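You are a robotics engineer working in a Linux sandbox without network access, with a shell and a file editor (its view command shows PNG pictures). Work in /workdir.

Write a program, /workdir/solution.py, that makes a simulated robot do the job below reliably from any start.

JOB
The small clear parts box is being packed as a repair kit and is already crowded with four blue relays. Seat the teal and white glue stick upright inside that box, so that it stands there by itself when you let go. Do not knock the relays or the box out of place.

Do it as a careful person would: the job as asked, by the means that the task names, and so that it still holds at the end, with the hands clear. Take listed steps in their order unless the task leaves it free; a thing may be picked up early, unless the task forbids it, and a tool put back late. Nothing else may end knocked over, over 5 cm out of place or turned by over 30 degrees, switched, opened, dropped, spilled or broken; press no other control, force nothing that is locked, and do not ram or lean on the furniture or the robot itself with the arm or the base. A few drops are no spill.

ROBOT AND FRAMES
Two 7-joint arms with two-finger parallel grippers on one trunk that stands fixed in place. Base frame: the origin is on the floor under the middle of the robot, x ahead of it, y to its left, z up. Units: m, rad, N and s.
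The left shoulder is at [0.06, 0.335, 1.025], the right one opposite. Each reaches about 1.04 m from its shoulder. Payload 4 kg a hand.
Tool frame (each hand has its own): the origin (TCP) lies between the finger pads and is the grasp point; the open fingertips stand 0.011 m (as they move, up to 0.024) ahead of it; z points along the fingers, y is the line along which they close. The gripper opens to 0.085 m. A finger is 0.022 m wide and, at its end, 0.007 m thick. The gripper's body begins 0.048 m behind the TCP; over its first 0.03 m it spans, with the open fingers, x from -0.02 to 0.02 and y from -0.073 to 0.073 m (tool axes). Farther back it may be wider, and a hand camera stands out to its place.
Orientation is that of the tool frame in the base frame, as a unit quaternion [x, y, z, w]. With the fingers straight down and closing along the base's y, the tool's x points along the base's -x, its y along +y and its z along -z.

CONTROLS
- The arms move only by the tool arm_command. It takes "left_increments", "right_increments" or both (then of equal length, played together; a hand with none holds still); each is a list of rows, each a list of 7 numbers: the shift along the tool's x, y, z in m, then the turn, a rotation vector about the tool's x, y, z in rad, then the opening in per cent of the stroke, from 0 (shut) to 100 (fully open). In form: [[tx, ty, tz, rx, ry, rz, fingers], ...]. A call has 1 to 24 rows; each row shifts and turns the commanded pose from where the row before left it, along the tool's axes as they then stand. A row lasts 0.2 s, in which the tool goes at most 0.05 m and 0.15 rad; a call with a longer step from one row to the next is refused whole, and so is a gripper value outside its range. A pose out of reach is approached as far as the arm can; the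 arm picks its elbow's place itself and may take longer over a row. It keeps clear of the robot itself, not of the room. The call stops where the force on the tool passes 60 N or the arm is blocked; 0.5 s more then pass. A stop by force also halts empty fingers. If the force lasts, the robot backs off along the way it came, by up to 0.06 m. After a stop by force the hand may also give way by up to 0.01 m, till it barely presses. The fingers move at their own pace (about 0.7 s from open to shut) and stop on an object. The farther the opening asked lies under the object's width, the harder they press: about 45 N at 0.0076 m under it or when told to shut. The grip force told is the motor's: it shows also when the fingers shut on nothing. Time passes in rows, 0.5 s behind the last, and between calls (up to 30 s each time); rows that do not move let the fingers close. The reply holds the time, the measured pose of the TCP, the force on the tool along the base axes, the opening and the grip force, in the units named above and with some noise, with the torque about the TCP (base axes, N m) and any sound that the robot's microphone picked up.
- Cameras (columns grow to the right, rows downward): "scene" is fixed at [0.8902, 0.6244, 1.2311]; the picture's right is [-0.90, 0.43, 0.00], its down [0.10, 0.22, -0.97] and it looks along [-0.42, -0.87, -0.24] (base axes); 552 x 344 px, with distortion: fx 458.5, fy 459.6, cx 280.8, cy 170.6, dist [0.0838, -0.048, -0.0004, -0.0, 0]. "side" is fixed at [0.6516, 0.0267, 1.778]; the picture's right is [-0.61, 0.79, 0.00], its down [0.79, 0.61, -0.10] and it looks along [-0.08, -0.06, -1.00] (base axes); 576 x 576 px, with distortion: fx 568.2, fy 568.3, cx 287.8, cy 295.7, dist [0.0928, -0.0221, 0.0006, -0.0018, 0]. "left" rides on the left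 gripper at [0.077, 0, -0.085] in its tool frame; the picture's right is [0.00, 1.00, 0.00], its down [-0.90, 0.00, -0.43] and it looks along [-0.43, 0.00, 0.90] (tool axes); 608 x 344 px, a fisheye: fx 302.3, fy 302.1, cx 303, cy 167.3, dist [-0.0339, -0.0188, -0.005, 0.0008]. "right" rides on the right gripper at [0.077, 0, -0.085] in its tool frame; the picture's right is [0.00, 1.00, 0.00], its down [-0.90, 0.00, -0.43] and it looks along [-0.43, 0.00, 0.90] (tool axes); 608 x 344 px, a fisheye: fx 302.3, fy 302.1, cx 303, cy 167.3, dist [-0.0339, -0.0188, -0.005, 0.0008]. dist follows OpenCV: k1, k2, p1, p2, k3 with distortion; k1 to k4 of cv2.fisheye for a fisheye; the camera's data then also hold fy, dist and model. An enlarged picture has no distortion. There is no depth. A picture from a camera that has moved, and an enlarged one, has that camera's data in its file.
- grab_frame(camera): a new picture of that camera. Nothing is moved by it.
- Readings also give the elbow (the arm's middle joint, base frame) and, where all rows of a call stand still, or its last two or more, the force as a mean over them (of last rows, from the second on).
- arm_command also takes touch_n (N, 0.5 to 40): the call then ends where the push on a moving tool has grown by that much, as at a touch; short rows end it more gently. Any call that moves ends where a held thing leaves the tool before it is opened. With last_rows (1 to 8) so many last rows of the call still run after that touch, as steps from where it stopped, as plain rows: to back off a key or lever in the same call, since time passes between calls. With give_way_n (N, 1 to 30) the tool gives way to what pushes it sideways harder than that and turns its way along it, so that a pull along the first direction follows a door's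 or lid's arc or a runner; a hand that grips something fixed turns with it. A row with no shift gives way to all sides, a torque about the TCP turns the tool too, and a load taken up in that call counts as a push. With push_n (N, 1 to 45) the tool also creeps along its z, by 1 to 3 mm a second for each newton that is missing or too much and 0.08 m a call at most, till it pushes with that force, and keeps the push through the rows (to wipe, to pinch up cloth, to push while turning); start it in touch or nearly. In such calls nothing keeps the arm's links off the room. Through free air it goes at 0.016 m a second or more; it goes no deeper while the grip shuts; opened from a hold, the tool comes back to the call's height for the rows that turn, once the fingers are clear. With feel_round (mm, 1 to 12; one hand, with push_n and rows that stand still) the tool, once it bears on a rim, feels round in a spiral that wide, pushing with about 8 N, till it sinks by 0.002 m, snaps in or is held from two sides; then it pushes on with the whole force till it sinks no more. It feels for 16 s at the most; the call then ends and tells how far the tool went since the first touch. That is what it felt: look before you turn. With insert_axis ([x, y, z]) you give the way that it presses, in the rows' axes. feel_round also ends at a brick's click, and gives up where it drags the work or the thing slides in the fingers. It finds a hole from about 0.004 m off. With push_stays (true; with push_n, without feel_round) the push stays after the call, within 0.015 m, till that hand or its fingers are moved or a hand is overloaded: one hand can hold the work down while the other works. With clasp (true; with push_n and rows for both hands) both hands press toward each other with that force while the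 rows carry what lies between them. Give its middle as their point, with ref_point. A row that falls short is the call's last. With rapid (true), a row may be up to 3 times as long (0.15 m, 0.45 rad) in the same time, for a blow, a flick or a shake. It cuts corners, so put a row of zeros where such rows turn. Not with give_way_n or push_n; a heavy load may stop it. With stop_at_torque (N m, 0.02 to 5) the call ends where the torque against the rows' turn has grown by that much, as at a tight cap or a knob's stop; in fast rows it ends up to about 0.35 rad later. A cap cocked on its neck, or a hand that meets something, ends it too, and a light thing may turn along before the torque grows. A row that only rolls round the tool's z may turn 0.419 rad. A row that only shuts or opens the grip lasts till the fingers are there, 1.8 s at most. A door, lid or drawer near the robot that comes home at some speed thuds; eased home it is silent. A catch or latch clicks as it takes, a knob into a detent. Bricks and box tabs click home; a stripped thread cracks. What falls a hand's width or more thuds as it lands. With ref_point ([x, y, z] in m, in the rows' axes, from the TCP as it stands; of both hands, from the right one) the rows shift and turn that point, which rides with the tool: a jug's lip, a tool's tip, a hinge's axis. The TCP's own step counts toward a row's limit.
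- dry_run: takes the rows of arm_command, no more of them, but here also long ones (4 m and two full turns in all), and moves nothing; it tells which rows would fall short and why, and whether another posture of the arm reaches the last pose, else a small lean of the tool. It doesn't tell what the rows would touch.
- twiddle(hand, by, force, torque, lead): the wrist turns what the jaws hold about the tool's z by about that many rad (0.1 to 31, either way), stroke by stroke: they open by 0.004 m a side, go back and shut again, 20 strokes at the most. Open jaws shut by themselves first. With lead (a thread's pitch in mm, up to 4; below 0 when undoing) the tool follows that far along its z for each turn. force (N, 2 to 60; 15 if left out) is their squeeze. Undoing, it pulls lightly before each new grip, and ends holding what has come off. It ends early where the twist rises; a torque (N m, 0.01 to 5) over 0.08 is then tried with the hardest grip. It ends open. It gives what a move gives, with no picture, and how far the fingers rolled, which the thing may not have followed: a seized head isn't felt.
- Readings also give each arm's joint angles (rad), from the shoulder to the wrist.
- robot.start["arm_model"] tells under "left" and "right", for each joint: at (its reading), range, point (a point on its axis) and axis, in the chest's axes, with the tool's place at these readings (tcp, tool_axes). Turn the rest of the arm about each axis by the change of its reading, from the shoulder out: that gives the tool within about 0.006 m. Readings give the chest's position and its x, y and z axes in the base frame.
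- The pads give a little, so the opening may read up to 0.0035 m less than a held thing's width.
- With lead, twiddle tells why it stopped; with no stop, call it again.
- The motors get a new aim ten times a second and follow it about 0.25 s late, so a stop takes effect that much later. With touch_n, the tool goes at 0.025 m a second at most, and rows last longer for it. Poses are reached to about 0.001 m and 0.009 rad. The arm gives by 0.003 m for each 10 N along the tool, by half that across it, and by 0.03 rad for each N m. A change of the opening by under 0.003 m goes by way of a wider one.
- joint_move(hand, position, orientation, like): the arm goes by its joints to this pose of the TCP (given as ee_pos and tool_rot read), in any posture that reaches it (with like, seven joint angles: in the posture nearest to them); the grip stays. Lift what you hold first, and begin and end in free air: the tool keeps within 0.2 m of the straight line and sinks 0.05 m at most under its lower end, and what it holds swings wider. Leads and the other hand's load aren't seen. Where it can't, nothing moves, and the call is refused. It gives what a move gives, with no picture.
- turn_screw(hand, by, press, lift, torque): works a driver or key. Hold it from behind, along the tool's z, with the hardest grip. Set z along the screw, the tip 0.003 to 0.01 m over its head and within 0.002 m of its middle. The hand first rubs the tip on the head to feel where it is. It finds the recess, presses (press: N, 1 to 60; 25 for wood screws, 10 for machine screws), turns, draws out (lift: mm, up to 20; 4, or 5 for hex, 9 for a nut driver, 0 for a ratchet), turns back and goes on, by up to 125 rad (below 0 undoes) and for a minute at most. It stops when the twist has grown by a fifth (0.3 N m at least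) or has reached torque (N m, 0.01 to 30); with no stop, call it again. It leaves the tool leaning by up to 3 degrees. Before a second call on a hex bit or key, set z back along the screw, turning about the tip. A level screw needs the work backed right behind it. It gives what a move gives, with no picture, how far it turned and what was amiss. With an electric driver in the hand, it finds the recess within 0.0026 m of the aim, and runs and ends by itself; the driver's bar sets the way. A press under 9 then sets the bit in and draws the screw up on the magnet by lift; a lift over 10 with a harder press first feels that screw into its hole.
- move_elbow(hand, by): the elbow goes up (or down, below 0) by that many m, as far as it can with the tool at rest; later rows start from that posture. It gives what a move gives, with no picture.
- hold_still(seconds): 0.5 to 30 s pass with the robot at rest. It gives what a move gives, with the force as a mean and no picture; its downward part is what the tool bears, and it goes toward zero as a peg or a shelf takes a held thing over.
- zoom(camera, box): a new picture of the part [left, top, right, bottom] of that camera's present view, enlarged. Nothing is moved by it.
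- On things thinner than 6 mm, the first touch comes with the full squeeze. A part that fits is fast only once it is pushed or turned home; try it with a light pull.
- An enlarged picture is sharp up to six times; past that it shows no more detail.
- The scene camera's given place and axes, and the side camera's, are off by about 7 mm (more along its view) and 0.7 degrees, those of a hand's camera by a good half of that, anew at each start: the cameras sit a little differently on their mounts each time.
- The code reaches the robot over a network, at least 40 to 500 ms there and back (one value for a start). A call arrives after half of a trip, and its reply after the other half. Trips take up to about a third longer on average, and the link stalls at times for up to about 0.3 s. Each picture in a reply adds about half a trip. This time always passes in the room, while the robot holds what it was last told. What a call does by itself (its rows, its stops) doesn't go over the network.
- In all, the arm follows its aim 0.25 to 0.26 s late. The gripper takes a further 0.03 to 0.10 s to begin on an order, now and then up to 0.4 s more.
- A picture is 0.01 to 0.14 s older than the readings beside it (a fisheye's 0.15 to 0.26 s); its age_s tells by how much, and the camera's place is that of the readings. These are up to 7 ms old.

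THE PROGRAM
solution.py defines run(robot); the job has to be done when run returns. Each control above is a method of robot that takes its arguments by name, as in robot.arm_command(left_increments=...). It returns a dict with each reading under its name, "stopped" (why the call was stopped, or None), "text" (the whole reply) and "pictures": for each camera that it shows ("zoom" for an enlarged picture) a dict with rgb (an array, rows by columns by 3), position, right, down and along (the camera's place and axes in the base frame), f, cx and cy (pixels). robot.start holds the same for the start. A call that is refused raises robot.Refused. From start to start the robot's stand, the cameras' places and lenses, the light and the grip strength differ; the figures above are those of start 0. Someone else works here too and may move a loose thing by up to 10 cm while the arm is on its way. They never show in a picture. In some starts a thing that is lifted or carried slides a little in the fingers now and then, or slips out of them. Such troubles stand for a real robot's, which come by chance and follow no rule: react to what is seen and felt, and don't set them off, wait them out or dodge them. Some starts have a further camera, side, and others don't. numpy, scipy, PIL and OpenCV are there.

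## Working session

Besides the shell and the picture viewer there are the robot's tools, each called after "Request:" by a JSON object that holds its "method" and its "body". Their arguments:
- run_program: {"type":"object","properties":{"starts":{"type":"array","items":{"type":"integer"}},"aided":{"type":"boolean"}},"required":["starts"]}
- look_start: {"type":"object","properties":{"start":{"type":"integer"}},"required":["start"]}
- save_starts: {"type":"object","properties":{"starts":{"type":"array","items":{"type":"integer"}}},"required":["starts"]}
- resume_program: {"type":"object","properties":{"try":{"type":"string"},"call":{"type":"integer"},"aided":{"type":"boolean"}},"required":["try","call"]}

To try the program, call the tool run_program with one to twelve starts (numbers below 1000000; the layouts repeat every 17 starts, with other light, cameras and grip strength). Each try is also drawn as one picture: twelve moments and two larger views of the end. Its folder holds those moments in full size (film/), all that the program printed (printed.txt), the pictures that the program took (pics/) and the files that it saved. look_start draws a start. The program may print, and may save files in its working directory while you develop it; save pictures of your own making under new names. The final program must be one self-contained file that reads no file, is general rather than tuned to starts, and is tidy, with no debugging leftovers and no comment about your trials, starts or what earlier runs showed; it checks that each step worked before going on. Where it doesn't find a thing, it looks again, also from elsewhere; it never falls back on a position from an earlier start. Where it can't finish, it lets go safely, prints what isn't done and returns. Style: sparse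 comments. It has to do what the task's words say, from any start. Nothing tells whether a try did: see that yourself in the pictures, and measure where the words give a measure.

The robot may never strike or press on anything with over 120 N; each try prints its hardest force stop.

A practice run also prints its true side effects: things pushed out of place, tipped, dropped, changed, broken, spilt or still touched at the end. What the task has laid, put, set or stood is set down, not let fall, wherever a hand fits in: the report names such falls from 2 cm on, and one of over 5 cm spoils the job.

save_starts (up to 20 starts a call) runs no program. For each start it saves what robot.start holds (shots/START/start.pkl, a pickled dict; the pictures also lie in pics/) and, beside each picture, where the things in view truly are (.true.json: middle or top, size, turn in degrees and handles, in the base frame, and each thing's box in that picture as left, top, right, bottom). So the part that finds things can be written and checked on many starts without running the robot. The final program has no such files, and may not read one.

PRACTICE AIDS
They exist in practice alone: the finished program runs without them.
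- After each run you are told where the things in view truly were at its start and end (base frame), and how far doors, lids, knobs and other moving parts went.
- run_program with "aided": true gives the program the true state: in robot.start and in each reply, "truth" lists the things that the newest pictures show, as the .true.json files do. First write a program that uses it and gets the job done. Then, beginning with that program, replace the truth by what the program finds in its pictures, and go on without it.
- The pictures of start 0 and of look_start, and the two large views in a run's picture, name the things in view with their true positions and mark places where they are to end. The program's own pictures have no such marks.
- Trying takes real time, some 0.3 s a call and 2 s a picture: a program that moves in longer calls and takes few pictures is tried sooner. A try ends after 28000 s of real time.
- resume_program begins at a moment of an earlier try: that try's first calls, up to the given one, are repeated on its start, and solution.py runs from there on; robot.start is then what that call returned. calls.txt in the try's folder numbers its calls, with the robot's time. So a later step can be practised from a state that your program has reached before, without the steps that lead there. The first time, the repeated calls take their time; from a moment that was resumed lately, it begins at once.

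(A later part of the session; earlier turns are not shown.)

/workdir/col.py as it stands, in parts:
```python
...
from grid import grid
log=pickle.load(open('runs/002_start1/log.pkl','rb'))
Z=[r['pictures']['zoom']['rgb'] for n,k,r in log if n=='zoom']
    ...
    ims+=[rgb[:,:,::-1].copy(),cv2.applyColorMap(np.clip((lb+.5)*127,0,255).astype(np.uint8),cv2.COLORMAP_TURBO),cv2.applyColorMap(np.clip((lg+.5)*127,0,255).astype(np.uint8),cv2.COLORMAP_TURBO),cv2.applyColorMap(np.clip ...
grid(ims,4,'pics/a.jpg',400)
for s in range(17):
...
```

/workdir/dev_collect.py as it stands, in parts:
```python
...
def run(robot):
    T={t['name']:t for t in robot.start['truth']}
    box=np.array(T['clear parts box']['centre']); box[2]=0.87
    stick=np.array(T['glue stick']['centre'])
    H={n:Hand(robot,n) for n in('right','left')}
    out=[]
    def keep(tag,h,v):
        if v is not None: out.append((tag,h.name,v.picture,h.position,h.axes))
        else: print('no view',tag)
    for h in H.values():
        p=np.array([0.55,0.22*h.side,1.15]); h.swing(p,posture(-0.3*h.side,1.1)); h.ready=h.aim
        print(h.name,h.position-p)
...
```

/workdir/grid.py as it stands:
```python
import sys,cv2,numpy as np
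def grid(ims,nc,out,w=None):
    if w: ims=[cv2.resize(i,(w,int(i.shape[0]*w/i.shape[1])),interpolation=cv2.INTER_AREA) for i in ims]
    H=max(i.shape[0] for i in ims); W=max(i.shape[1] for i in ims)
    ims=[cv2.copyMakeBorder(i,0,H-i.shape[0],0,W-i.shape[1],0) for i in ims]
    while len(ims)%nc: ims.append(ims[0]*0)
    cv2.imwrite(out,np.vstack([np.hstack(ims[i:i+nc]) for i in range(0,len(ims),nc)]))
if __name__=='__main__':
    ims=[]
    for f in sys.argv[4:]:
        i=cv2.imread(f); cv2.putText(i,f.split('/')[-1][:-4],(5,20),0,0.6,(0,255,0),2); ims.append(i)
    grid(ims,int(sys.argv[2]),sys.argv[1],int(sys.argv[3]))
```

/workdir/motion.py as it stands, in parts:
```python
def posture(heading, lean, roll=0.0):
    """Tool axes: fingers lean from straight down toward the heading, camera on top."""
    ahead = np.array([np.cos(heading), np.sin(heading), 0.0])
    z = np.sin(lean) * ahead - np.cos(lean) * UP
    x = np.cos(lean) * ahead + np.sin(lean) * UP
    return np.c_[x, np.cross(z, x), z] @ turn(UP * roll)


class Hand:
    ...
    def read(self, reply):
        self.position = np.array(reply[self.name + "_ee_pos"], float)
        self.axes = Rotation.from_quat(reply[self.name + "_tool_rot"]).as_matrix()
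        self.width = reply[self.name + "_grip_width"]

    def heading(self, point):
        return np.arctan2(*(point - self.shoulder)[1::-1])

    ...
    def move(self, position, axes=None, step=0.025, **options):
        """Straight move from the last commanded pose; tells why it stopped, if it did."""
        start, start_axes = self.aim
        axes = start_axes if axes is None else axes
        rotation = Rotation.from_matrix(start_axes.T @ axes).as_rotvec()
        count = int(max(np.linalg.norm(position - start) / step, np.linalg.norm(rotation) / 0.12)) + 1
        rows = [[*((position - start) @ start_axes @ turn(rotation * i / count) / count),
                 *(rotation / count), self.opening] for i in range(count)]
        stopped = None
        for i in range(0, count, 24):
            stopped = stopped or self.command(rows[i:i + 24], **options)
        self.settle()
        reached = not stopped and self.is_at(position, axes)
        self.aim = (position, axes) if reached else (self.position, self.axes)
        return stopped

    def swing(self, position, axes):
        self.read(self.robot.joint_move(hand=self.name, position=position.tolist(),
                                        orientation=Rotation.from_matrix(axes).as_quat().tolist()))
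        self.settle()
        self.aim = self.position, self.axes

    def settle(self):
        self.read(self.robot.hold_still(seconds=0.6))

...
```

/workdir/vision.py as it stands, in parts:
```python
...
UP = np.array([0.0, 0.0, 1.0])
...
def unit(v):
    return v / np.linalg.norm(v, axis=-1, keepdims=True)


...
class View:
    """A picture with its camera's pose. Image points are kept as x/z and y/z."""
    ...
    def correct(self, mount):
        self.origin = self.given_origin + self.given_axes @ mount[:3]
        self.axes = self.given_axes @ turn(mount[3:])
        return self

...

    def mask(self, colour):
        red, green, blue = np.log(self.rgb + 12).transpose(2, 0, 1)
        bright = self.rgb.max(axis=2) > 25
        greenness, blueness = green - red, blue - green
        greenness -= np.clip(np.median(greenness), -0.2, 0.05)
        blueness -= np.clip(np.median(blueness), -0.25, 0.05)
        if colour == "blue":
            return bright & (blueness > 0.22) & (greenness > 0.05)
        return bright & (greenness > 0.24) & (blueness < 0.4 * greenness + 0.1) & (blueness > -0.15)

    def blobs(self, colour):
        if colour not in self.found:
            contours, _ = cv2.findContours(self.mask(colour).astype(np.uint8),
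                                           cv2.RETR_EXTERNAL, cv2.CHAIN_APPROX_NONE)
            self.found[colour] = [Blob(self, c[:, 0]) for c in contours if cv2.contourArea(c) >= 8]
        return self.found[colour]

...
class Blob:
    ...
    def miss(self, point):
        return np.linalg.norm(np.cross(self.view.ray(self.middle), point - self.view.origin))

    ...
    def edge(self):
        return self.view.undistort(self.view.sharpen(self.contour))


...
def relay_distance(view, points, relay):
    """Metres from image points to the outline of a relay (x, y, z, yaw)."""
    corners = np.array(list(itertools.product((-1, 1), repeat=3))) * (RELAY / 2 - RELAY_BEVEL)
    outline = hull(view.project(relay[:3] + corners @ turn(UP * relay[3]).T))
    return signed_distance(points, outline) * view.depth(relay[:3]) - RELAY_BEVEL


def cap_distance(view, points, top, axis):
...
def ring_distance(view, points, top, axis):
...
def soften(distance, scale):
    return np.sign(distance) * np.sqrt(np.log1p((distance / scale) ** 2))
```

View /workdir/runs/004_start3/film.png

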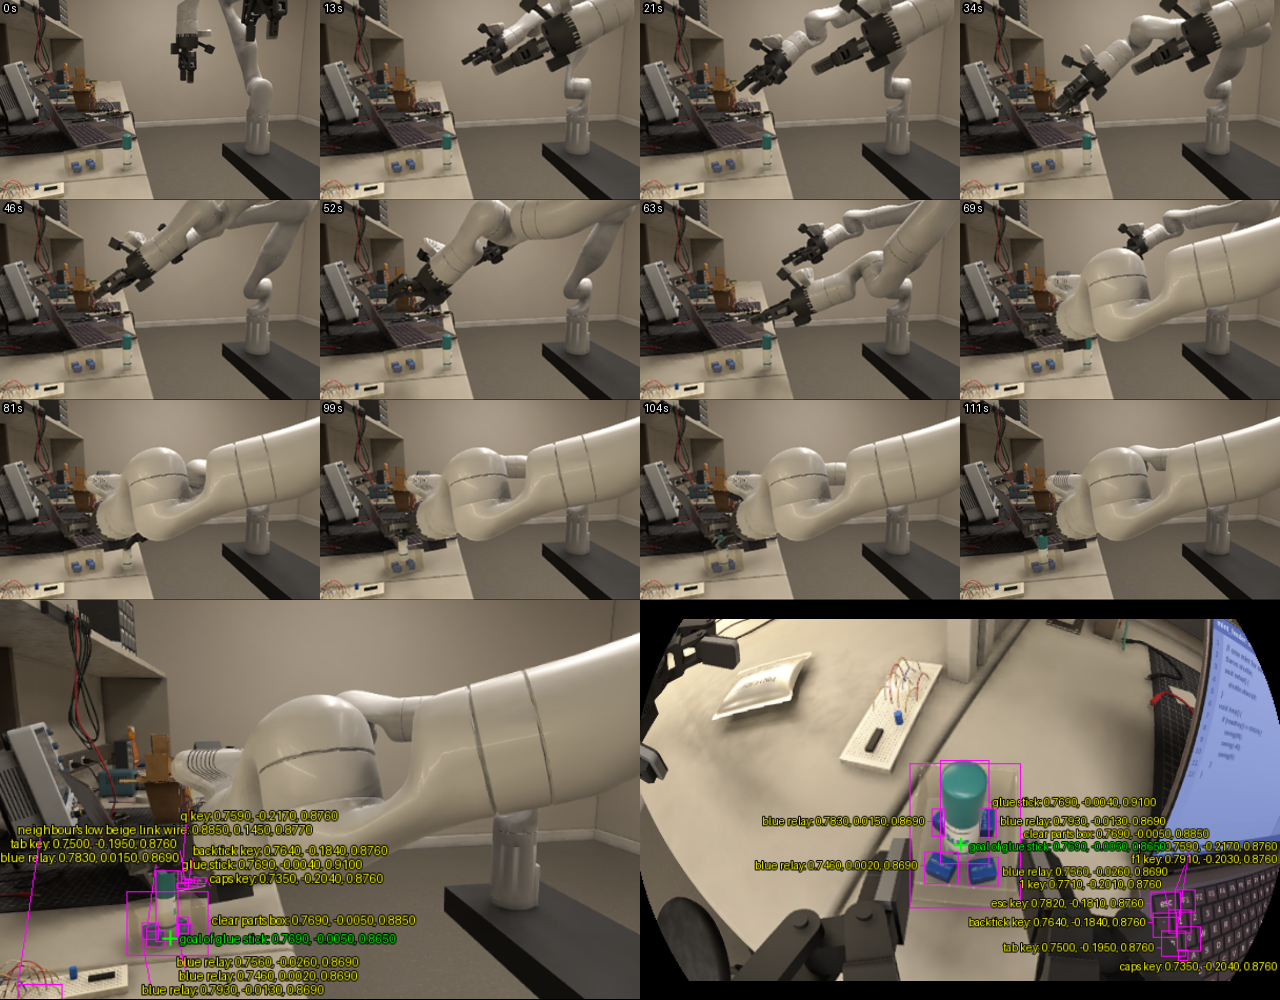

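```bash
cd /workdir; sed -i 's/blueness > 0.22) & (greenness > 0.05)/blueness > 0.17) \& (greenness > 0.03)/' vision.py; cat > geo.py <<'E'
import sys,pickle,vision as V
from vision import *
from grid import grid
np.set_printoptions(suppress=True,precision=2,linewidth=200)
T,out=pickle.load(open(sys.argv[1]+'/log.pkl','rb'))
box=np.array(T['clear parts box']['centre']); st=np.array(T['glue stick']['centre'])
Z=[View(o[2],o[1]) for o in out]
rel=np.array([(0.883,0.0156,.8695,-16),(0.893,-0.013,.8695,21),(0.846,0.002,.8695,-90),(0.856,-0.026,.8695,-53)]);rel[:,3]*=np.pi/180; rel[:,0]+=box[0]-.87
def pts(v,col,X,rad):
    return np.vstack([b.edge()[::4] for b in v.blobs(col) if b.miss(X)<rad]+[np.zeros((0,2))])
RV=[i for i,o in enumerate(out) if o[0]=='rel']; SV=[i for i,o in enumerate(out) if o[0]=='stick']
RP={i:pts(Z[i],'blue',rel[:,:3].mean(0),0.045) for i in RV}
SP={i:pts(Z[i],'teal',st,0.06) for i in SV}
def unpack(p):
    r=rel.copy(); r[:,[0,1,3]]+=p[:12].reshape(4,3)*[1,1,50]; r[:,2]+=p[12]
    V.RELAY=np.array([.019,.015,.015])+p[28:31]; V.RELAY_BEVEL=.0007+p[31]
    V.CAP_LENGTH,V.CAP_RADIUS,V.CAP_BEVEL=np.array([.037,.0123,.004])+p[32:35]; V.RING=np.array([.014,.017])+p[35:37]
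    return r,np.array([st[0],st[1],.957])+p[13:16],{'right':p[16:22]*[1,1,1,2,2,2],'left':p[22:28]*[1,1,1,2,2,2]}
def dist(p):
    r,top,m=unpack(p); out={}
    for i in RV:
        v=Z[i].correct(m[Z[i].camera]); out['r',i]=np.min([relay_distance(v,RP[i],q) for q in r],0)
    for i in SV:
        v=Z[i].correct(m[Z[i].camera]); a,b=cap_distance(v,SP[i],top,UP),ring_distance(v,SP[i],top,UP); out['s',i]=np.where(abs(a)<abs(b),a,b)
    return out
p=np.zeros(37)
for sc,free in((.003,28),(.001,28),(.0004,37),(.0002,37)):
    def f(q):
        pp=p.copy(); pp[:free]=q
        return np.r_[soften(np.concatenate(list(dist(pp).values())),sc),pp[16:28]/.004,pp[28:]/.002]
    p[:free]=least_squares(f,p[:free],x_scale=.001,max_nfev=20).x
d=dist(p); print({k:round(float(np.median(abs(v))*1000),2) for k,v in d.items()})
r,top,m=unpack(p); print(np.round((r-rel)*[1000,1000,1000,57.3],1).ravel(),'\ntop',top*1000,{k:v*1000 for k,v in m.items()},'\n',V.RELAY*1000,np.array([V.RELAY_BEVEL,V.CAP_LENGTH,V.CAP_RADIUS,V.CAP_BEVEL,*V.RING])*1000)
pickle.dump((r,top,m),open(sys.argv[1]+'/fit.pkl','wb'))
ims=[]
for (k,i),dd in d.items():
    v=Z[i]; im=v.picture['rgb'][:,:,::-1].copy(); P=(RP if k=='r' else SP)[i]*v.focal+v.centre
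    for q,e in zip(P,dd): cv2.circle(im,tuple(int(x) for x in q+.5),1,(0,255,0) if abs(e)<.0003 else (0,0,255) if e>0 else (0,255,255),-1)
    ims.append(im)
grid(ims[8:],4,'pics/a.jpg',450)
E
export OMP_NUM_THREADS=1; (python3 geo.py runs/004_start1 > /tmp/a &  python3 geo.py runs/004_start2 >/tmp/b; wait); cat /tmp/a /tmp/b;  time python3 geo.py runs/004_start3
```

```text
{('r', 2): 0.06, ('r', 3): 0.04, ('r', 4): 0.19, ('r', 5): 0.11, ('r', 6): 0.08, ('r', 8): 0.07, ('r', 9): 0.13, ('r', 10): 0.2, ('r', 11): 0.07, ('r', 12): 0.17, ('r', 14): 0.08, ('s', 7): 1.64, ('s', 13): 0.37, ('s', 15): 0.07, ('s', 16): 0.22, ('s', 17): 0.31}
[-0.6  0.2  0.  -0.1 -0.2  0.6  0.   0.2 -1.2  0.   0.   0.1 -0.8 -0.1  0.   0.3] 
top [749.06  19.7  958.25] {'right': array([-0.27,  1.66,  0.47,  0.62, -7.86,  2.07]), 'left': array([-4.1 ,  1.97,  0.06, -1.51,  2.59, -2.56])} 
 [18.83 14.86 15.07] [ 0.97 38.24 12.36  4.56 15.34 18.84]
{('r', 2): 0.06, ('r', 3): 0.06, ('r', 4): 0.31, ('r', 5): 0.08, ('r', 6): 0.14, ('r', 8): 0.07, ('r', 9): 0.05, ('r', 10): 0.2, ('r', 11): 0.05, ('r', 12): 0.11, ('r', 14): 0.05, ('s', 7): 2.2, ('s', 13): 0.13, ('s', 15): 0.05, ('s', 16): 0.16, ('s', 17): 0.1}
[-0.  -0.1  0.2  0.   0.2  0.5  0.2  0.  -0.5 -0.1  0.2  0.  -0.3 -0.2  0.2  0.1] 
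top [700.54  19.97 955.39] {'right': array([ 0.5 ,  3.45,  2.19,  1.52, -5.15, -1.26]), 'left': array([ 1.  , -2.54,  1.16, -1.25, -2.21,  6.12])} 
 [18.82 14.86 15.03] [ 1.05 35.78 12.29  0.53 17.84 21.27]
{('r', 2): 0.06, ('r', 3): 0.12, ('r', 4): 0.1, ('r', 5): 0.07, ('r', 6): 0.13, ('r', 8): 0.06, ('r', 9): 0.07, ('r', 10): 0.17, ('r', 11): 0.07, ('r', 12): 0.1, ('r', 14): 0.09, ('s', 7): 2.1, ('s', 13): 0.43, ('s', 15): 0.15, ('s', 16): 0.39, ('s', 17): 0.19}
[ 0.5 -0.3 -0.   0.   0.8  0.2 -0.   0.2  0.  -0.5 -0.   0.2  0.3 -0.6 -0.   0.3] 
top [650.67  19.49 958.36] {'right': array([-2.82, -2.44,  4.  , -3.02,  5.24, -9.16]), 'left': array([-2.58, -3.67, -7.13, -3.76,  9.45, -7.58])} 
 [18.77 14.81 15.02] [ 0.95 39.35 12.34  4.9  15.16 18.51]
real	0m14.481s
user	0m14.384s
sys	0m0.104s
```

View /workdir/pics/a.jpg

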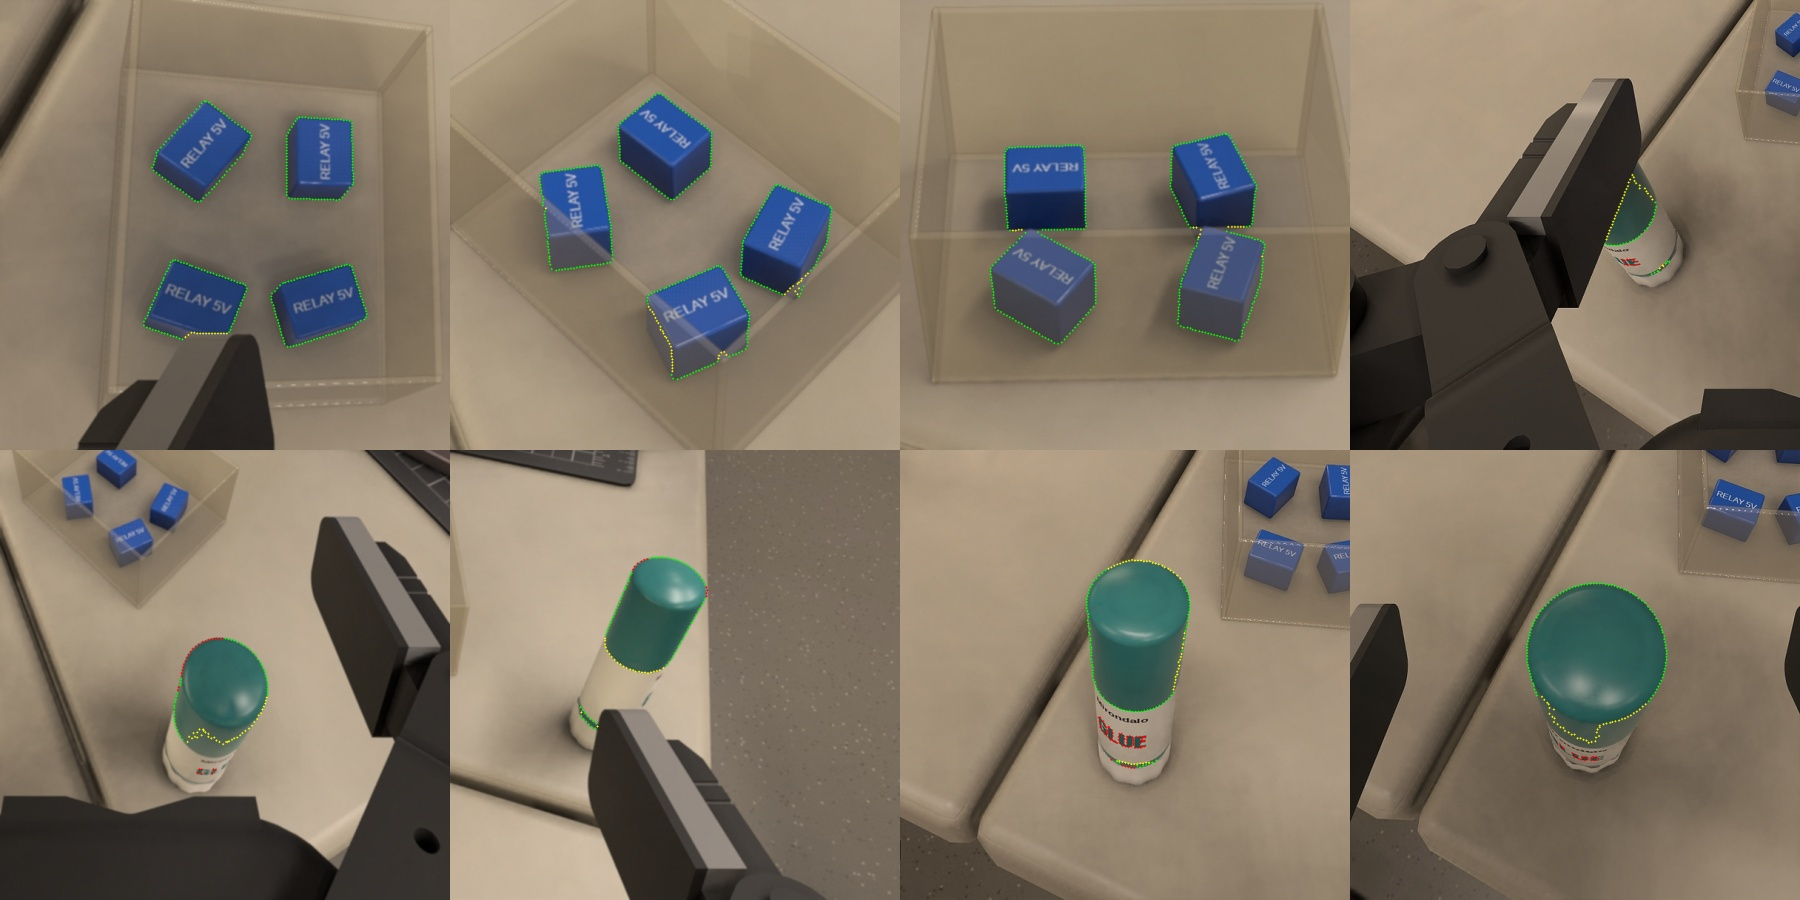

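```bash
cd /workdir; python3 - <<'E'
import pickle
from grid import grid
T,out=pickle.load(open('runs/004_start1/log.pkl','rb'))
ims=[o[2]['rgb'][:,:,::-1].copy() for o in out if o[0] in('held','end')]
grid([ims[i] for i in (0,1,2,3,6,7,8,9)],4,'pics/a.jpg',480)
E
cat > geo2.py <<'E'
import sys,pickle,vision as V
from vision import *
np.set_printoptions(suppress=True,precision=2,linewidth=200)
T,out=pickle.load(open(sys.argv[1]+'/log.pkl','rb'))
r0,top,m0=pickle.load(open(sys.argv[1]+'/fit.pkl','rb'))
V.RELAY=np.array([.019,.015,.015]);V.RELAY_BEVEL=.001
Z=[View(o[2],o[1]) for o in out if o[0]=='rel']
P=[np.vstack([b.edge()[::4] for b in v.blobs('blue') if b.miss(r0[:,:3].mean(0))<.045]) for v in Z]
def dist(p):
    r=r0.copy(); r[:,[0,1,3]]+=p[:12].reshape(4,3)*[1,1,50]; r[:,2]+=p[12]; o=[]
    for v,q in zip(Z,P):
        k=int(v.camera=='left'); v.correct(m0[v.camera]+p[13+6*k:19+6*k]*[1,1,1,2,2,2])
        q=q*(1+5*p[26+k]+10*p[28+k]*(q**2).sum(1,keepdims=True))
        o.append(np.min([relay_distance(v,q,x) for x in r],0)-p[25])
    return o
for free in(26,28,30):
    f=lambda q:np.r_[soften(np.concatenate(dist(np.r_[q,np.zeros(30-free)])),.0003),q[13:]/.004]
    s=least_squares(f,np.zeros(free),x_scale=.001,max_nfev=15); p=np.r_[s.x,np.zeros(30-free)]
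    print(round(s.cost),np.array([np.median(abs(d)) for d in dist(p)])*1000,'xyz',(r0[:,:3].mean(0)+[*p[:12].reshape(4,3).mean(0)[:2],p[12]])*1000,p[25:]*[1000,500,500,1000,1000])
E
export OMP_NUM_THREADS=1; for s in 1 2 3; do python3 geo2.py runs/004_start$s; done
```

```text
682 [0.05 0.05 0.11 0.11 0.13 0.08 0.12 0.13 0.07 0.2  0.09] xyz [868.91  -5.04 869.58] [-0.08  0.    0.    0.    0.  ]
679 [0.05 0.05 0.1  0.09 0.13 0.08 0.13 0.14 0.07 0.19 0.09] xyz [868.92  -5.   869.57] [-0.09 -0.59 -0.41  0.    0.  ]
674 [0.06 0.05 0.1  0.09 0.13 0.08 0.11 0.16 0.07 0.18 0.08] xyz [868.92  -4.98 869.55] [-0.09 -0.78 -1.   -0.24 -1.48]
669 [0.06 0.06 0.27 0.07 0.16 0.09 0.06 0.18 0.07 0.13 0.05] xyz [819.43  -5.3  869.62] [-0.09  0.    0.    0.    0.  ]
666 [0.06 0.06 0.27 0.07 0.15 0.08 0.06 0.19 0.06 0.14 0.06] xyz [819.42  -5.27 869.61] [-0.1   0.33 -0.54  0.    0.  ]
652 [0.05 0.05 0.22 0.08 0.18 0.07 0.05 0.22 0.06 0.14 0.06] xyz [819.41  -5.31 869.5 ] [-0.1  -0.85 -1.03 -2.19 -1.  ]
587 [0.06 0.1  0.09 0.07 0.13 0.06 0.08 0.13 0.08 0.11 0.08] xyz [769.96  -5.65 869.47] [-0.1  0.   0.   0.   0. ]
586 [0.06 0.11 0.09 0.07 0.13 0.06 0.08 0.12 0.08 0.11 0.09] xyz [769.95  -5.66 869.48] [-0.1   0.35  0.16  0.    0.  ]
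578 [0.05 0.11 0.09 0.07 0.12 0.06 0.08 0.12 0.08 0.11 0.08] xyz [769.97  -5.64 869.5 ] [-0.1   1.03  0.22  1.87  0.04]
```

View /workdir/pics/a.jpg

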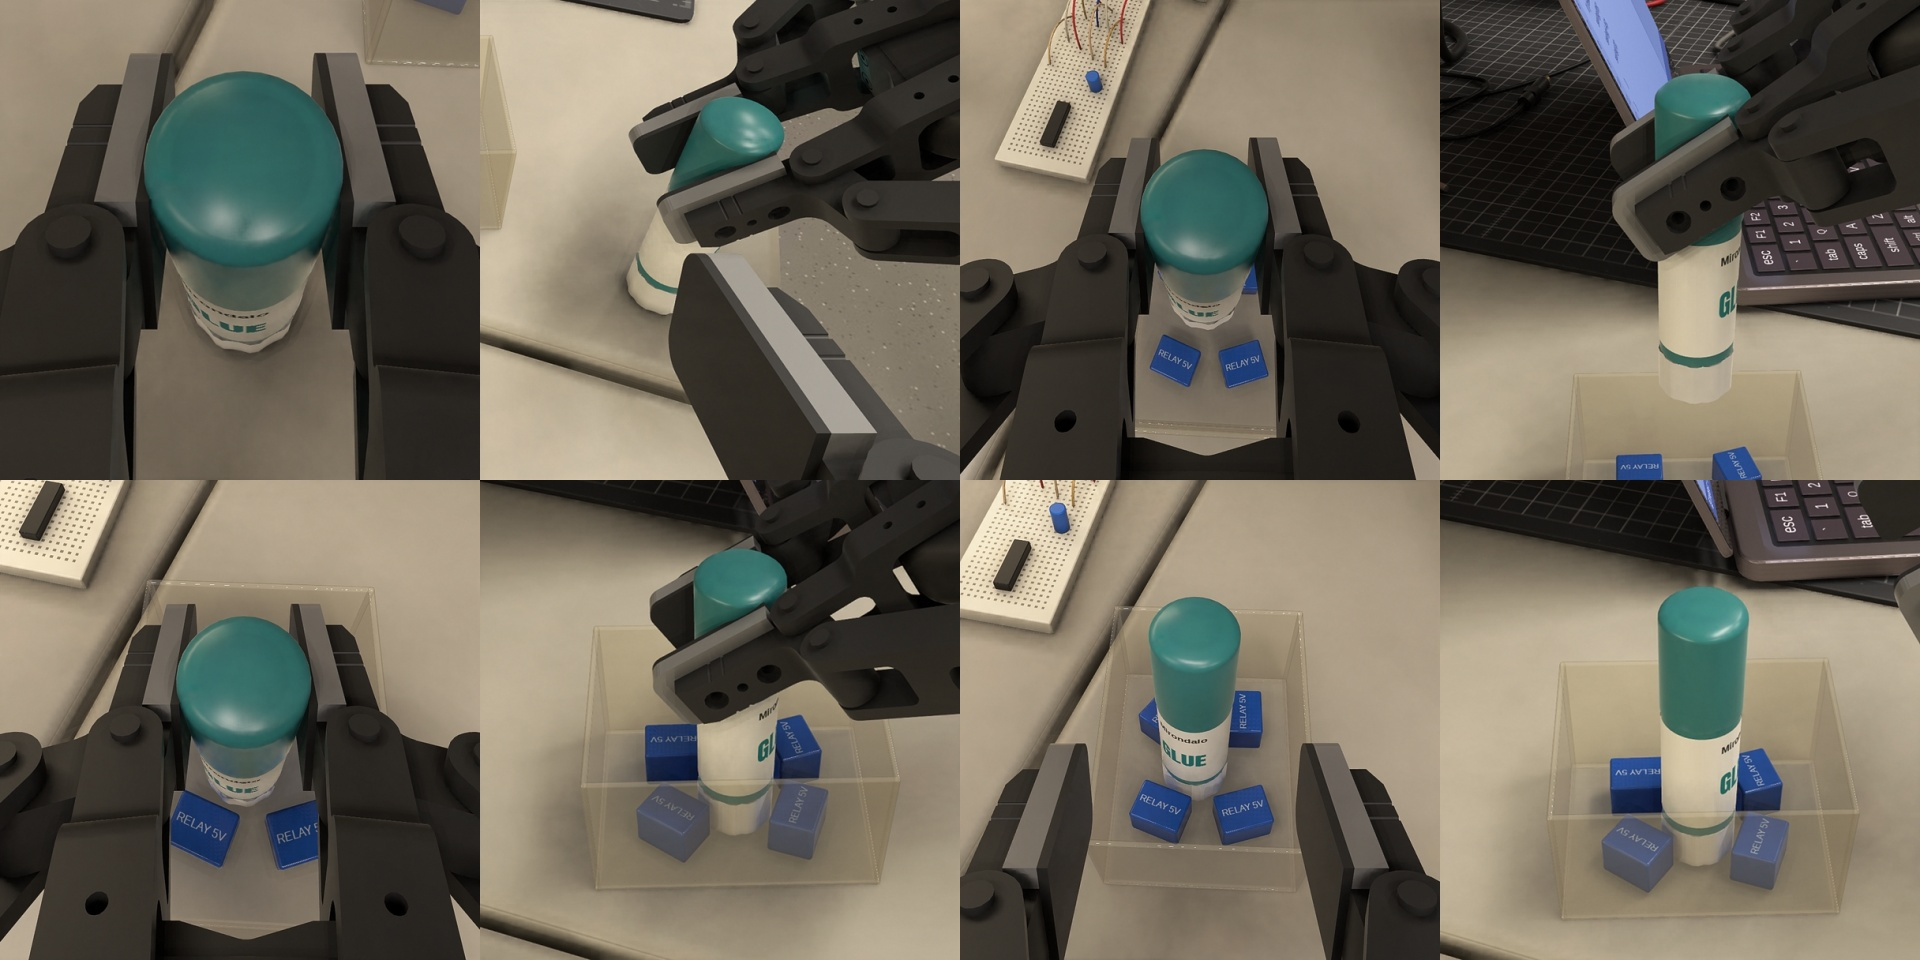

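```bash
cd /workdir; cat > geo3.py <<'E'
import sys,pickle,vision as V
from vision import *
from grid import grid
np.set_printoptions(suppress=True,precision=2,linewidth=200)
ims=[]
for s in (1,2,3):
    T,out=pickle.load(open(f'runs/004_start{s}/log.pkl','rb'))
    r0,top,m0=pickle.load(open(f'runs/004_start{s}/fit.pkl','rb'))
    Z=[View(o[2],o[1]).correct(m0[o[1]]) for o in out if o[0]=='end']
    t0=r0[:,:3].mean(0)+[-.0015,.002,.089]
    P=[np.vstack([b.edge()[::2] for b in v.blobs('teal') if b.miss(t0-[0,0,.05])<.06]) for v in Z]
    def dist(p):
        V.CAP_LENGTH,V.CAP_RADIUS,V.CAP_BEVEL=np.array([.037,.0123,.004])+p[3:6]; V.RING=np.array([.015,.0185])+p[6:8]; V.STICK_RADIUS=.012+p[8]
        o=[]
        for v,q in zip(Z,P):
            a,b=cap_distance(v,q,t0+p[:3],UP),ring_distance(v,q,t0+p[:3],UP); o.append(np.where(abs(a)<abs(b),a,b))
        return o
    p=np.zeros(9)
    for sc,fr in((.002,3),(.0005,9),(.0002,9)):
        p[:fr]=least_squares(lambda q:soften(np.concatenate(dist(np.r_[q,p[fr:]])),sc),p[:fr],x_scale=.001,max_nfev=30).x
    d=dist(p); print((t0+p[:3])*1000,np.array([V.CAP_LENGTH,V.CAP_RADIUS,V.CAP_BEVEL,*V.RING,V.STICK_RADIUS])*1000,[round(float(np.median(abs(x)))*1000,2) for x in d])
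    for v,q,dd in zip(Z,P,d):
        im=v.picture['rgb'][:,:,::-1].copy()
        for x,e in zip(q*v.focal+v.centre,dd): cv2.circle(im,tuple(int(y) for y in x+.5),1,(0,255,0) if abs(e)<.0002 else (0,0,255) if e>0 else (0,255,255),-1)
        ims.append(im[100:520,190:420])
grid(ims,6,'pics/a.jpg',300)
E
python3 geo3.py
```

```text
[867.58  -2.31 959.33] [38.14 12.38  4.02 14.92 35.01 11.29] [0.24, 0.07]
[817.77  -1.87 957.44] [35.86 12.24  0.46 23.08 24.6  13.41] [0.12, 0.08]
[769.91  -3.84 959.15] [37.68 12.3   3.57  9.88 12.78  9.79] [0.21, 0.09]
```

View /workdir/pics/a.jpg

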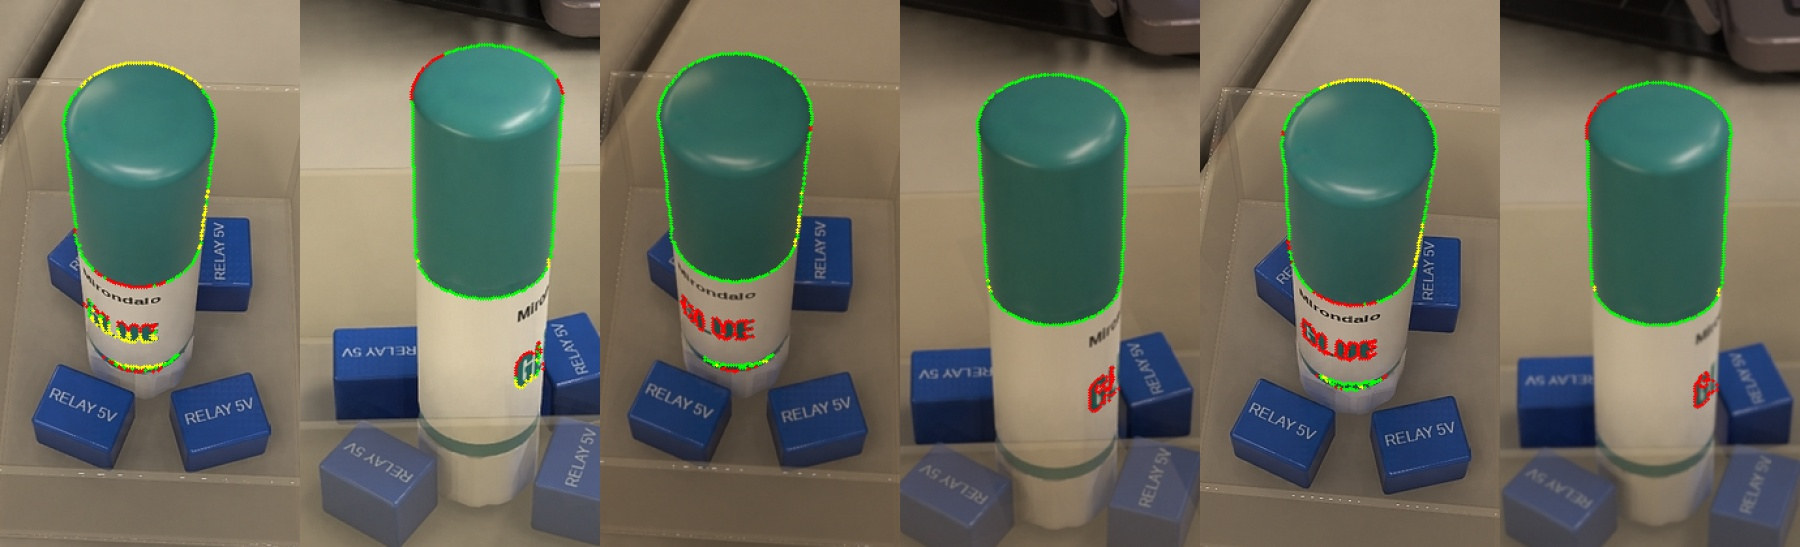

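```bash
cd /workdir; python3 - <<'E'
s=open('vision.py').read()
a=s.index('    def mask(self'); b=s.index('    def blobs(')
s=s[:a]+'''    def mask(self, colour):
        sample = self.rgb[::4, ::4].reshape(-1, 3) + 1
        sample = sample[sample[:, 1] >= np.median(sample[:, 1])]
        cast = np.clip(np.median(sample / sample[:, 1:2], axis=0), [0.95, 1, 0.75], [1.25, 1, 1.05])
        red, green, blue = np.log(self.rgb / cast + 30).transpose(2, 0, 1)
        greenness, blueness = green - red, blue - green
        if colour == "blue":
            return (blueness > 0.15) & (greenness > 0.03) & (blueness > 0.75 * greenness)
        return (greenness > 0.1) & (blueness < 0.75 * greenness) & (self.rgb[..., 0] < 170)

'''+s[b:]
open('vision.py','w').write(s)
E
cat > geo3.py <<'E'
import sys,pickle,vision as V
from vision import *
from grid import grid
np.set_printoptions(suppress=True,precision=2,linewidth=200)
ims=[]
for s in (1,2,3):
    T,out=pickle.load(open(f'runs/004_start{s}/log.pkl','rb'))
    r0,top,m0=pickle.load(open(f'runs/004_start{s}/fit.pkl','rb'))
    O=out[-8:-6]+out[-4:]
    Z=[View(o[2],o[1]).correct(m0[o[1]]) for o in O]
    t0=np.array([O[0][3]+[0,0,.018],O[2][3]+[0,0,.018],r0[:,:3].mean(0)+[-.0015,.002,.089]])
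    P=[np.vstack([b.edge()[::2] for b in v.blobs('teal') if b.miss(t0[i//2]-[0,0,.05])<.06]) for i,v in enumerate(Z)]
    def dist(p):
        V.CAP_LENGTH,V.CAP_RADIUS,V.CAP_BEVEL=np.array([.037,.0123,.003])+p[15:18]; V.RING=np.array([.015,.0185])+p[18:20]; V.STICK_RADIUS=.012+p[20]
        o=[]
        for i,(v,q) in enumerate(zip(Z,P)):
            x=p[i//2*5:i//2*5+5]; t=t0[i//2]+x[:3]; ax=unit(np.array([x[3],x[4],.1]))
            a,b=cap_distance(v,q,t,ax),ring_distance(v,q,t,ax); o.append(np.where(abs(a)<abs(b),a,b))
        return o
    p=np.zeros(21)
    for sc,fr in((.001,15),(.0005,21),(.0002,21)):
        p[:fr]=least_squares(lambda q:np.r_[soften(np.concatenate(dist(np.r_[q,p[fr:]])),sc),q[15:]/.0005,(q[12]+t0[2,2]-.9586)/.00002],p[:fr],x_scale=.001,max_nfev=30).x
    d=dist(p); print(p[:15]*1000,(t0[2]+p[10:13])*1000,'\n',np.array([V.CAP_LENGTH,V.CAP_RADIUS,V.CAP_BEVEL,*V.RING,V.STICK_RADIUS])*1000,[round(float(np.median(abs(x)))*1000,2) for x in d])
    for v,q,dd in zip(Z,P,d):
        im=v.picture['rgb'][:,:,::-1].copy()
        for x,e in zip(q*v.focal+v.centre,dd): cv2.circle(im,tuple(int(y) for y in x+.5),1,(0,255,0) if abs(e)<.0002 else (0,0,255) if e>0 else (0,255,255),-1)
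        ims.append(im[70:520,190:420])
grid(ims[:6]+ims[12:],6,'pics/a.jpg',280)
E
python3 geo3.py
```

```text
[-1.46 -0.61  0.5  -2.13 -0.72 -0.86 -0.37 -0.42 -1.1  -0.58  0.4   0.88  0.09  0.43  0.4 ] [867.69  -2.3  958.61] 
 [37.47 12.44  3.07 15.08 19.05 11.59] [0.16, 1.04, 0.21, 0.47, 0.26, 0.1]
[ 1.31  0.41 -1.09 -0.8  -0.5   0.98  0.06 -1.13 -0.81 -1.35 -0.05  1.41 -0.11  0.31 -0.16] [817.81  -1.91 958.57] 
 [36.98 12.3   2.1  14.98 18.89 10.62] [0.26, 0.52, 0.24, 0.46, 0.17, 0.07]
[ 0.35 -0.78 -0.47 -1.54 -1.76  0.64 -0.61 -0.67 -1.08 -1.73  1.61 -0.22  0.14  0.54  0.09] [770.02  -3.86 958.62] 
 [37.21 12.35  2.93 15.31 19.11 11.21] [0.17, 0.67, 0.15, 0.33, 0.19, 0.12]
```

View /workdir/pics/a.jpg

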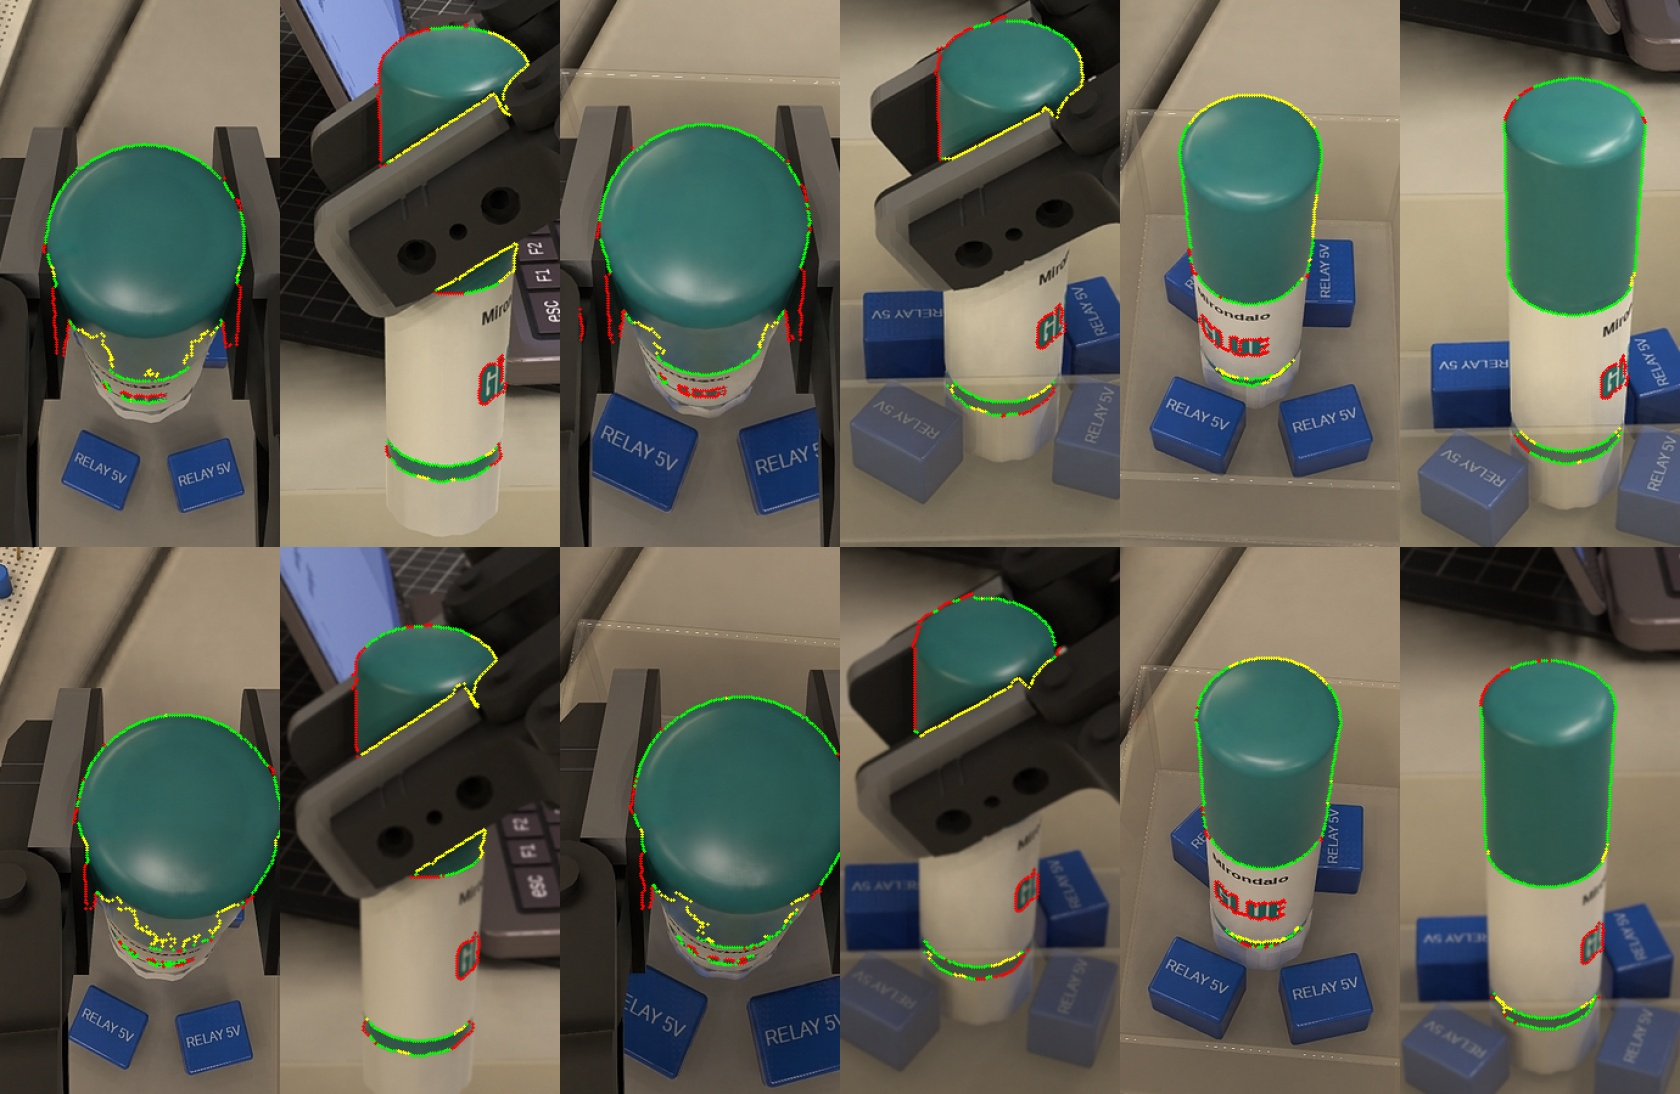

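```bash
cd /workdir; sed -i 's/self.aim = (position, axes) if reached/self.aim = (position.copy(), axes) if reached/' motion.py; cat > dev_noise.py <<'E'

import pickle
def run(robot):
    T={t['name']:t for t in robot.start['truth']}
    box=np.array(T['clear parts box']['centre']); box[2]=0.87
    h=Hand(robot,'right')
    orig=robot.arm_command
    class W:
        def __getattr__(s,n): return getattr(robot,n)
        def arm_command(s,**k):
            s.last=orig(**k); return s.last
    w=h.robot=W()
    p=np.array([0.55,0.22*h.side,1.15]); h.swing(p,posture(-0.3*h.side,1.1)); h.aim=(p,posture(-0.3*h.side,1.1))
    az=h.heading(box)
    for sw,lean,roll,back,up in ((0,0.95,0,0.10,0.32),(0.5,0.9,0.6,0.08,0.27),(0,0.8,0,0.04,0.28)):
        a=az-sw*h.side; R=posture(a,lean,roll*h.side)
        cam=box+np.array([-back*np.cos(a),-back*np.sin(a),up]); p=cam-R@h.camera_place
        s=h.move(p,R,step=0.04); print(s,np.round((h.position-p)*1000,1),w.last['right_joint angles'],w.last['text'].split('chest axes')[1][50:])
    R=posture(az,1.05); p0=box+[0,0,0.18]; h.swing(p0,R); h.aim=(p0,R)
    rng=np.random.default_rng(0); L=[]
    def go(p,tag,**k):
        d=p-h.aim[0]; h.move(p,R,**k); e0=np.array(w.last['right_ee_pos'])-p; e=h.position-p; rot=Rotation.from_matrix(h.axes@R.T).as_rotvec()
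        h.settle(); L.append((tag,d,e0,e,h.position-p,rot))
    for i in range(16): go(p0+[0,0,0.02*(i%2)],'fast',step=0.025)
    for i in range(16): go(p0+[0,0,0.02*(i%2)],'slow',step=0.002)
    for i in range(16): go(p0+[0,0,0.02*(i%2)],'touch',step=0.002,touch_n=2)
    for i in range(16): go(p0+rng.normal(size=3)*0.001,'tiny')
    for i in range(10): go(p0+[0,0,-0.002*i],'steps')
    pickle.dump(L,open('log.pkl','wb'))
    print(robot.dry_run(right_increments=[[0,0,-0.02,0,0,0,100]])['text'])
E
cat vision.py motion.py dev_noise.py > solution.py
```

```text
(no output)
```

Request:
{"method": "run_program", "body": {"starts": [4], "aided": true}}

```text
start 4: the program ran to its end; ended at 329 s after 233 calls; force stops 0; side effects: none; picture: runs/005_start4/film.png
truly, at the start (base frame, m): glue stick middle [0.75, 0.02, 0.908], turned -90.0 degrees; clear parts box middle [0.87, -0.005, 0.885], turned -70.0 degrees
truly, at the end (base frame, m): glue stick middle [0.75, 0.02, 0.908], turned -90.0 degrees; clear parts box middle [0.87, -0.005, 0.885], turned -70.0 degrees; blue relay middle [0.883, 0.015, 0.869], turned -16.0 degrees; blue relay middle [0.893, -0.013, 0.869], turned 21.0 degrees; blue relay middle [0.846, 0.002, 0.869], turned -90.0 degrees; blue relay middle [0.856, -0.026, 0.869], turned -53.0 degrees; neighbour's tall red link wire middle [1.002, 0.133, 0.889], turned -80.0 degrees; esc key middle [0.882, -0.181, 0.876], slid to -0.0 (shut 0.0, open 0.001); backtick key middle [0.864, -0.184, 0.876], slid to -0.0 (shut 0.0, open 0.001); neighbour's breadboard middle [0.983, 0.125, 0.871], turned -80.0 degrees; neighbour's tall white link wire middle [1.019, 0.121, 0.887], turned -80.0 degrees; tab key middle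 [0.85, -0.195, 0.876], slid to -0.0 (shut 0.0, open 0.001); neighbour's low white link wire middle [1.005, 0.144, 0.881], turned -80.0 degrees; 1 key middle [0.871, -0.201, 0.876], slid to -0.0 (shut 0.0, open 0.001); f1 key middle [0.891, -0.203, 0.876], slid to -0.0 (shut 0.0, open 0.001); caps key middle [0.835, -0.204, 0.876], slid to -0.0 (shut 0.0, open 0.001)
truly, parts that move: fn key slides from 0 (shut) to 1 (open) mm: -0 at the start, -0 to -0 on the way, -0 at the end; left ctrl key slides from 0 (shut) to 1 (open) mm: -0 at the start, -0 to -0 on the way, -0 at the end; left alt key slides from 0 (shut) to 1 (open) mm: -0 at the start, -0 to -0 on the way, -0 at the end; left shift key slides from 0 (shut) to 1 (open) mm: -0 at the start, -0 to -0 on the way, -0 at the end; menu key slides from 0 (shut) to 1 (open) mm: -0 at the start, -0 to -0 on the way, -0 at the end; z key slides from 0 (shut) to 1 (open) mm: -0 at the start, -0 to -0 on the way, -0 at the end; caps key slides from 0 (shut) to 1 (open) mm: -0 at the start, -0 to -0 on the way, -0 at the end; x key slides from 0 (shut) to 1 (open) mm: -0 at the start, -0 to -0 on the way, -0 at the end
None [-1.4  0.6  3.4] [0.161, 0.665, -0.408, 1.271, -2.421, -0.346, 2.597] 0]]
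None [-38.   20.9  21.9] [-0.265, 1.197, -1.566, 1.131, -1.609, -0.803, 3.058] 0]]
None [-0.4  0.2  0.7] [-0.007, 1.141, -1.4, 0.901, -1.593, -1.018, 2.546] 0]]
every row is in reach
```

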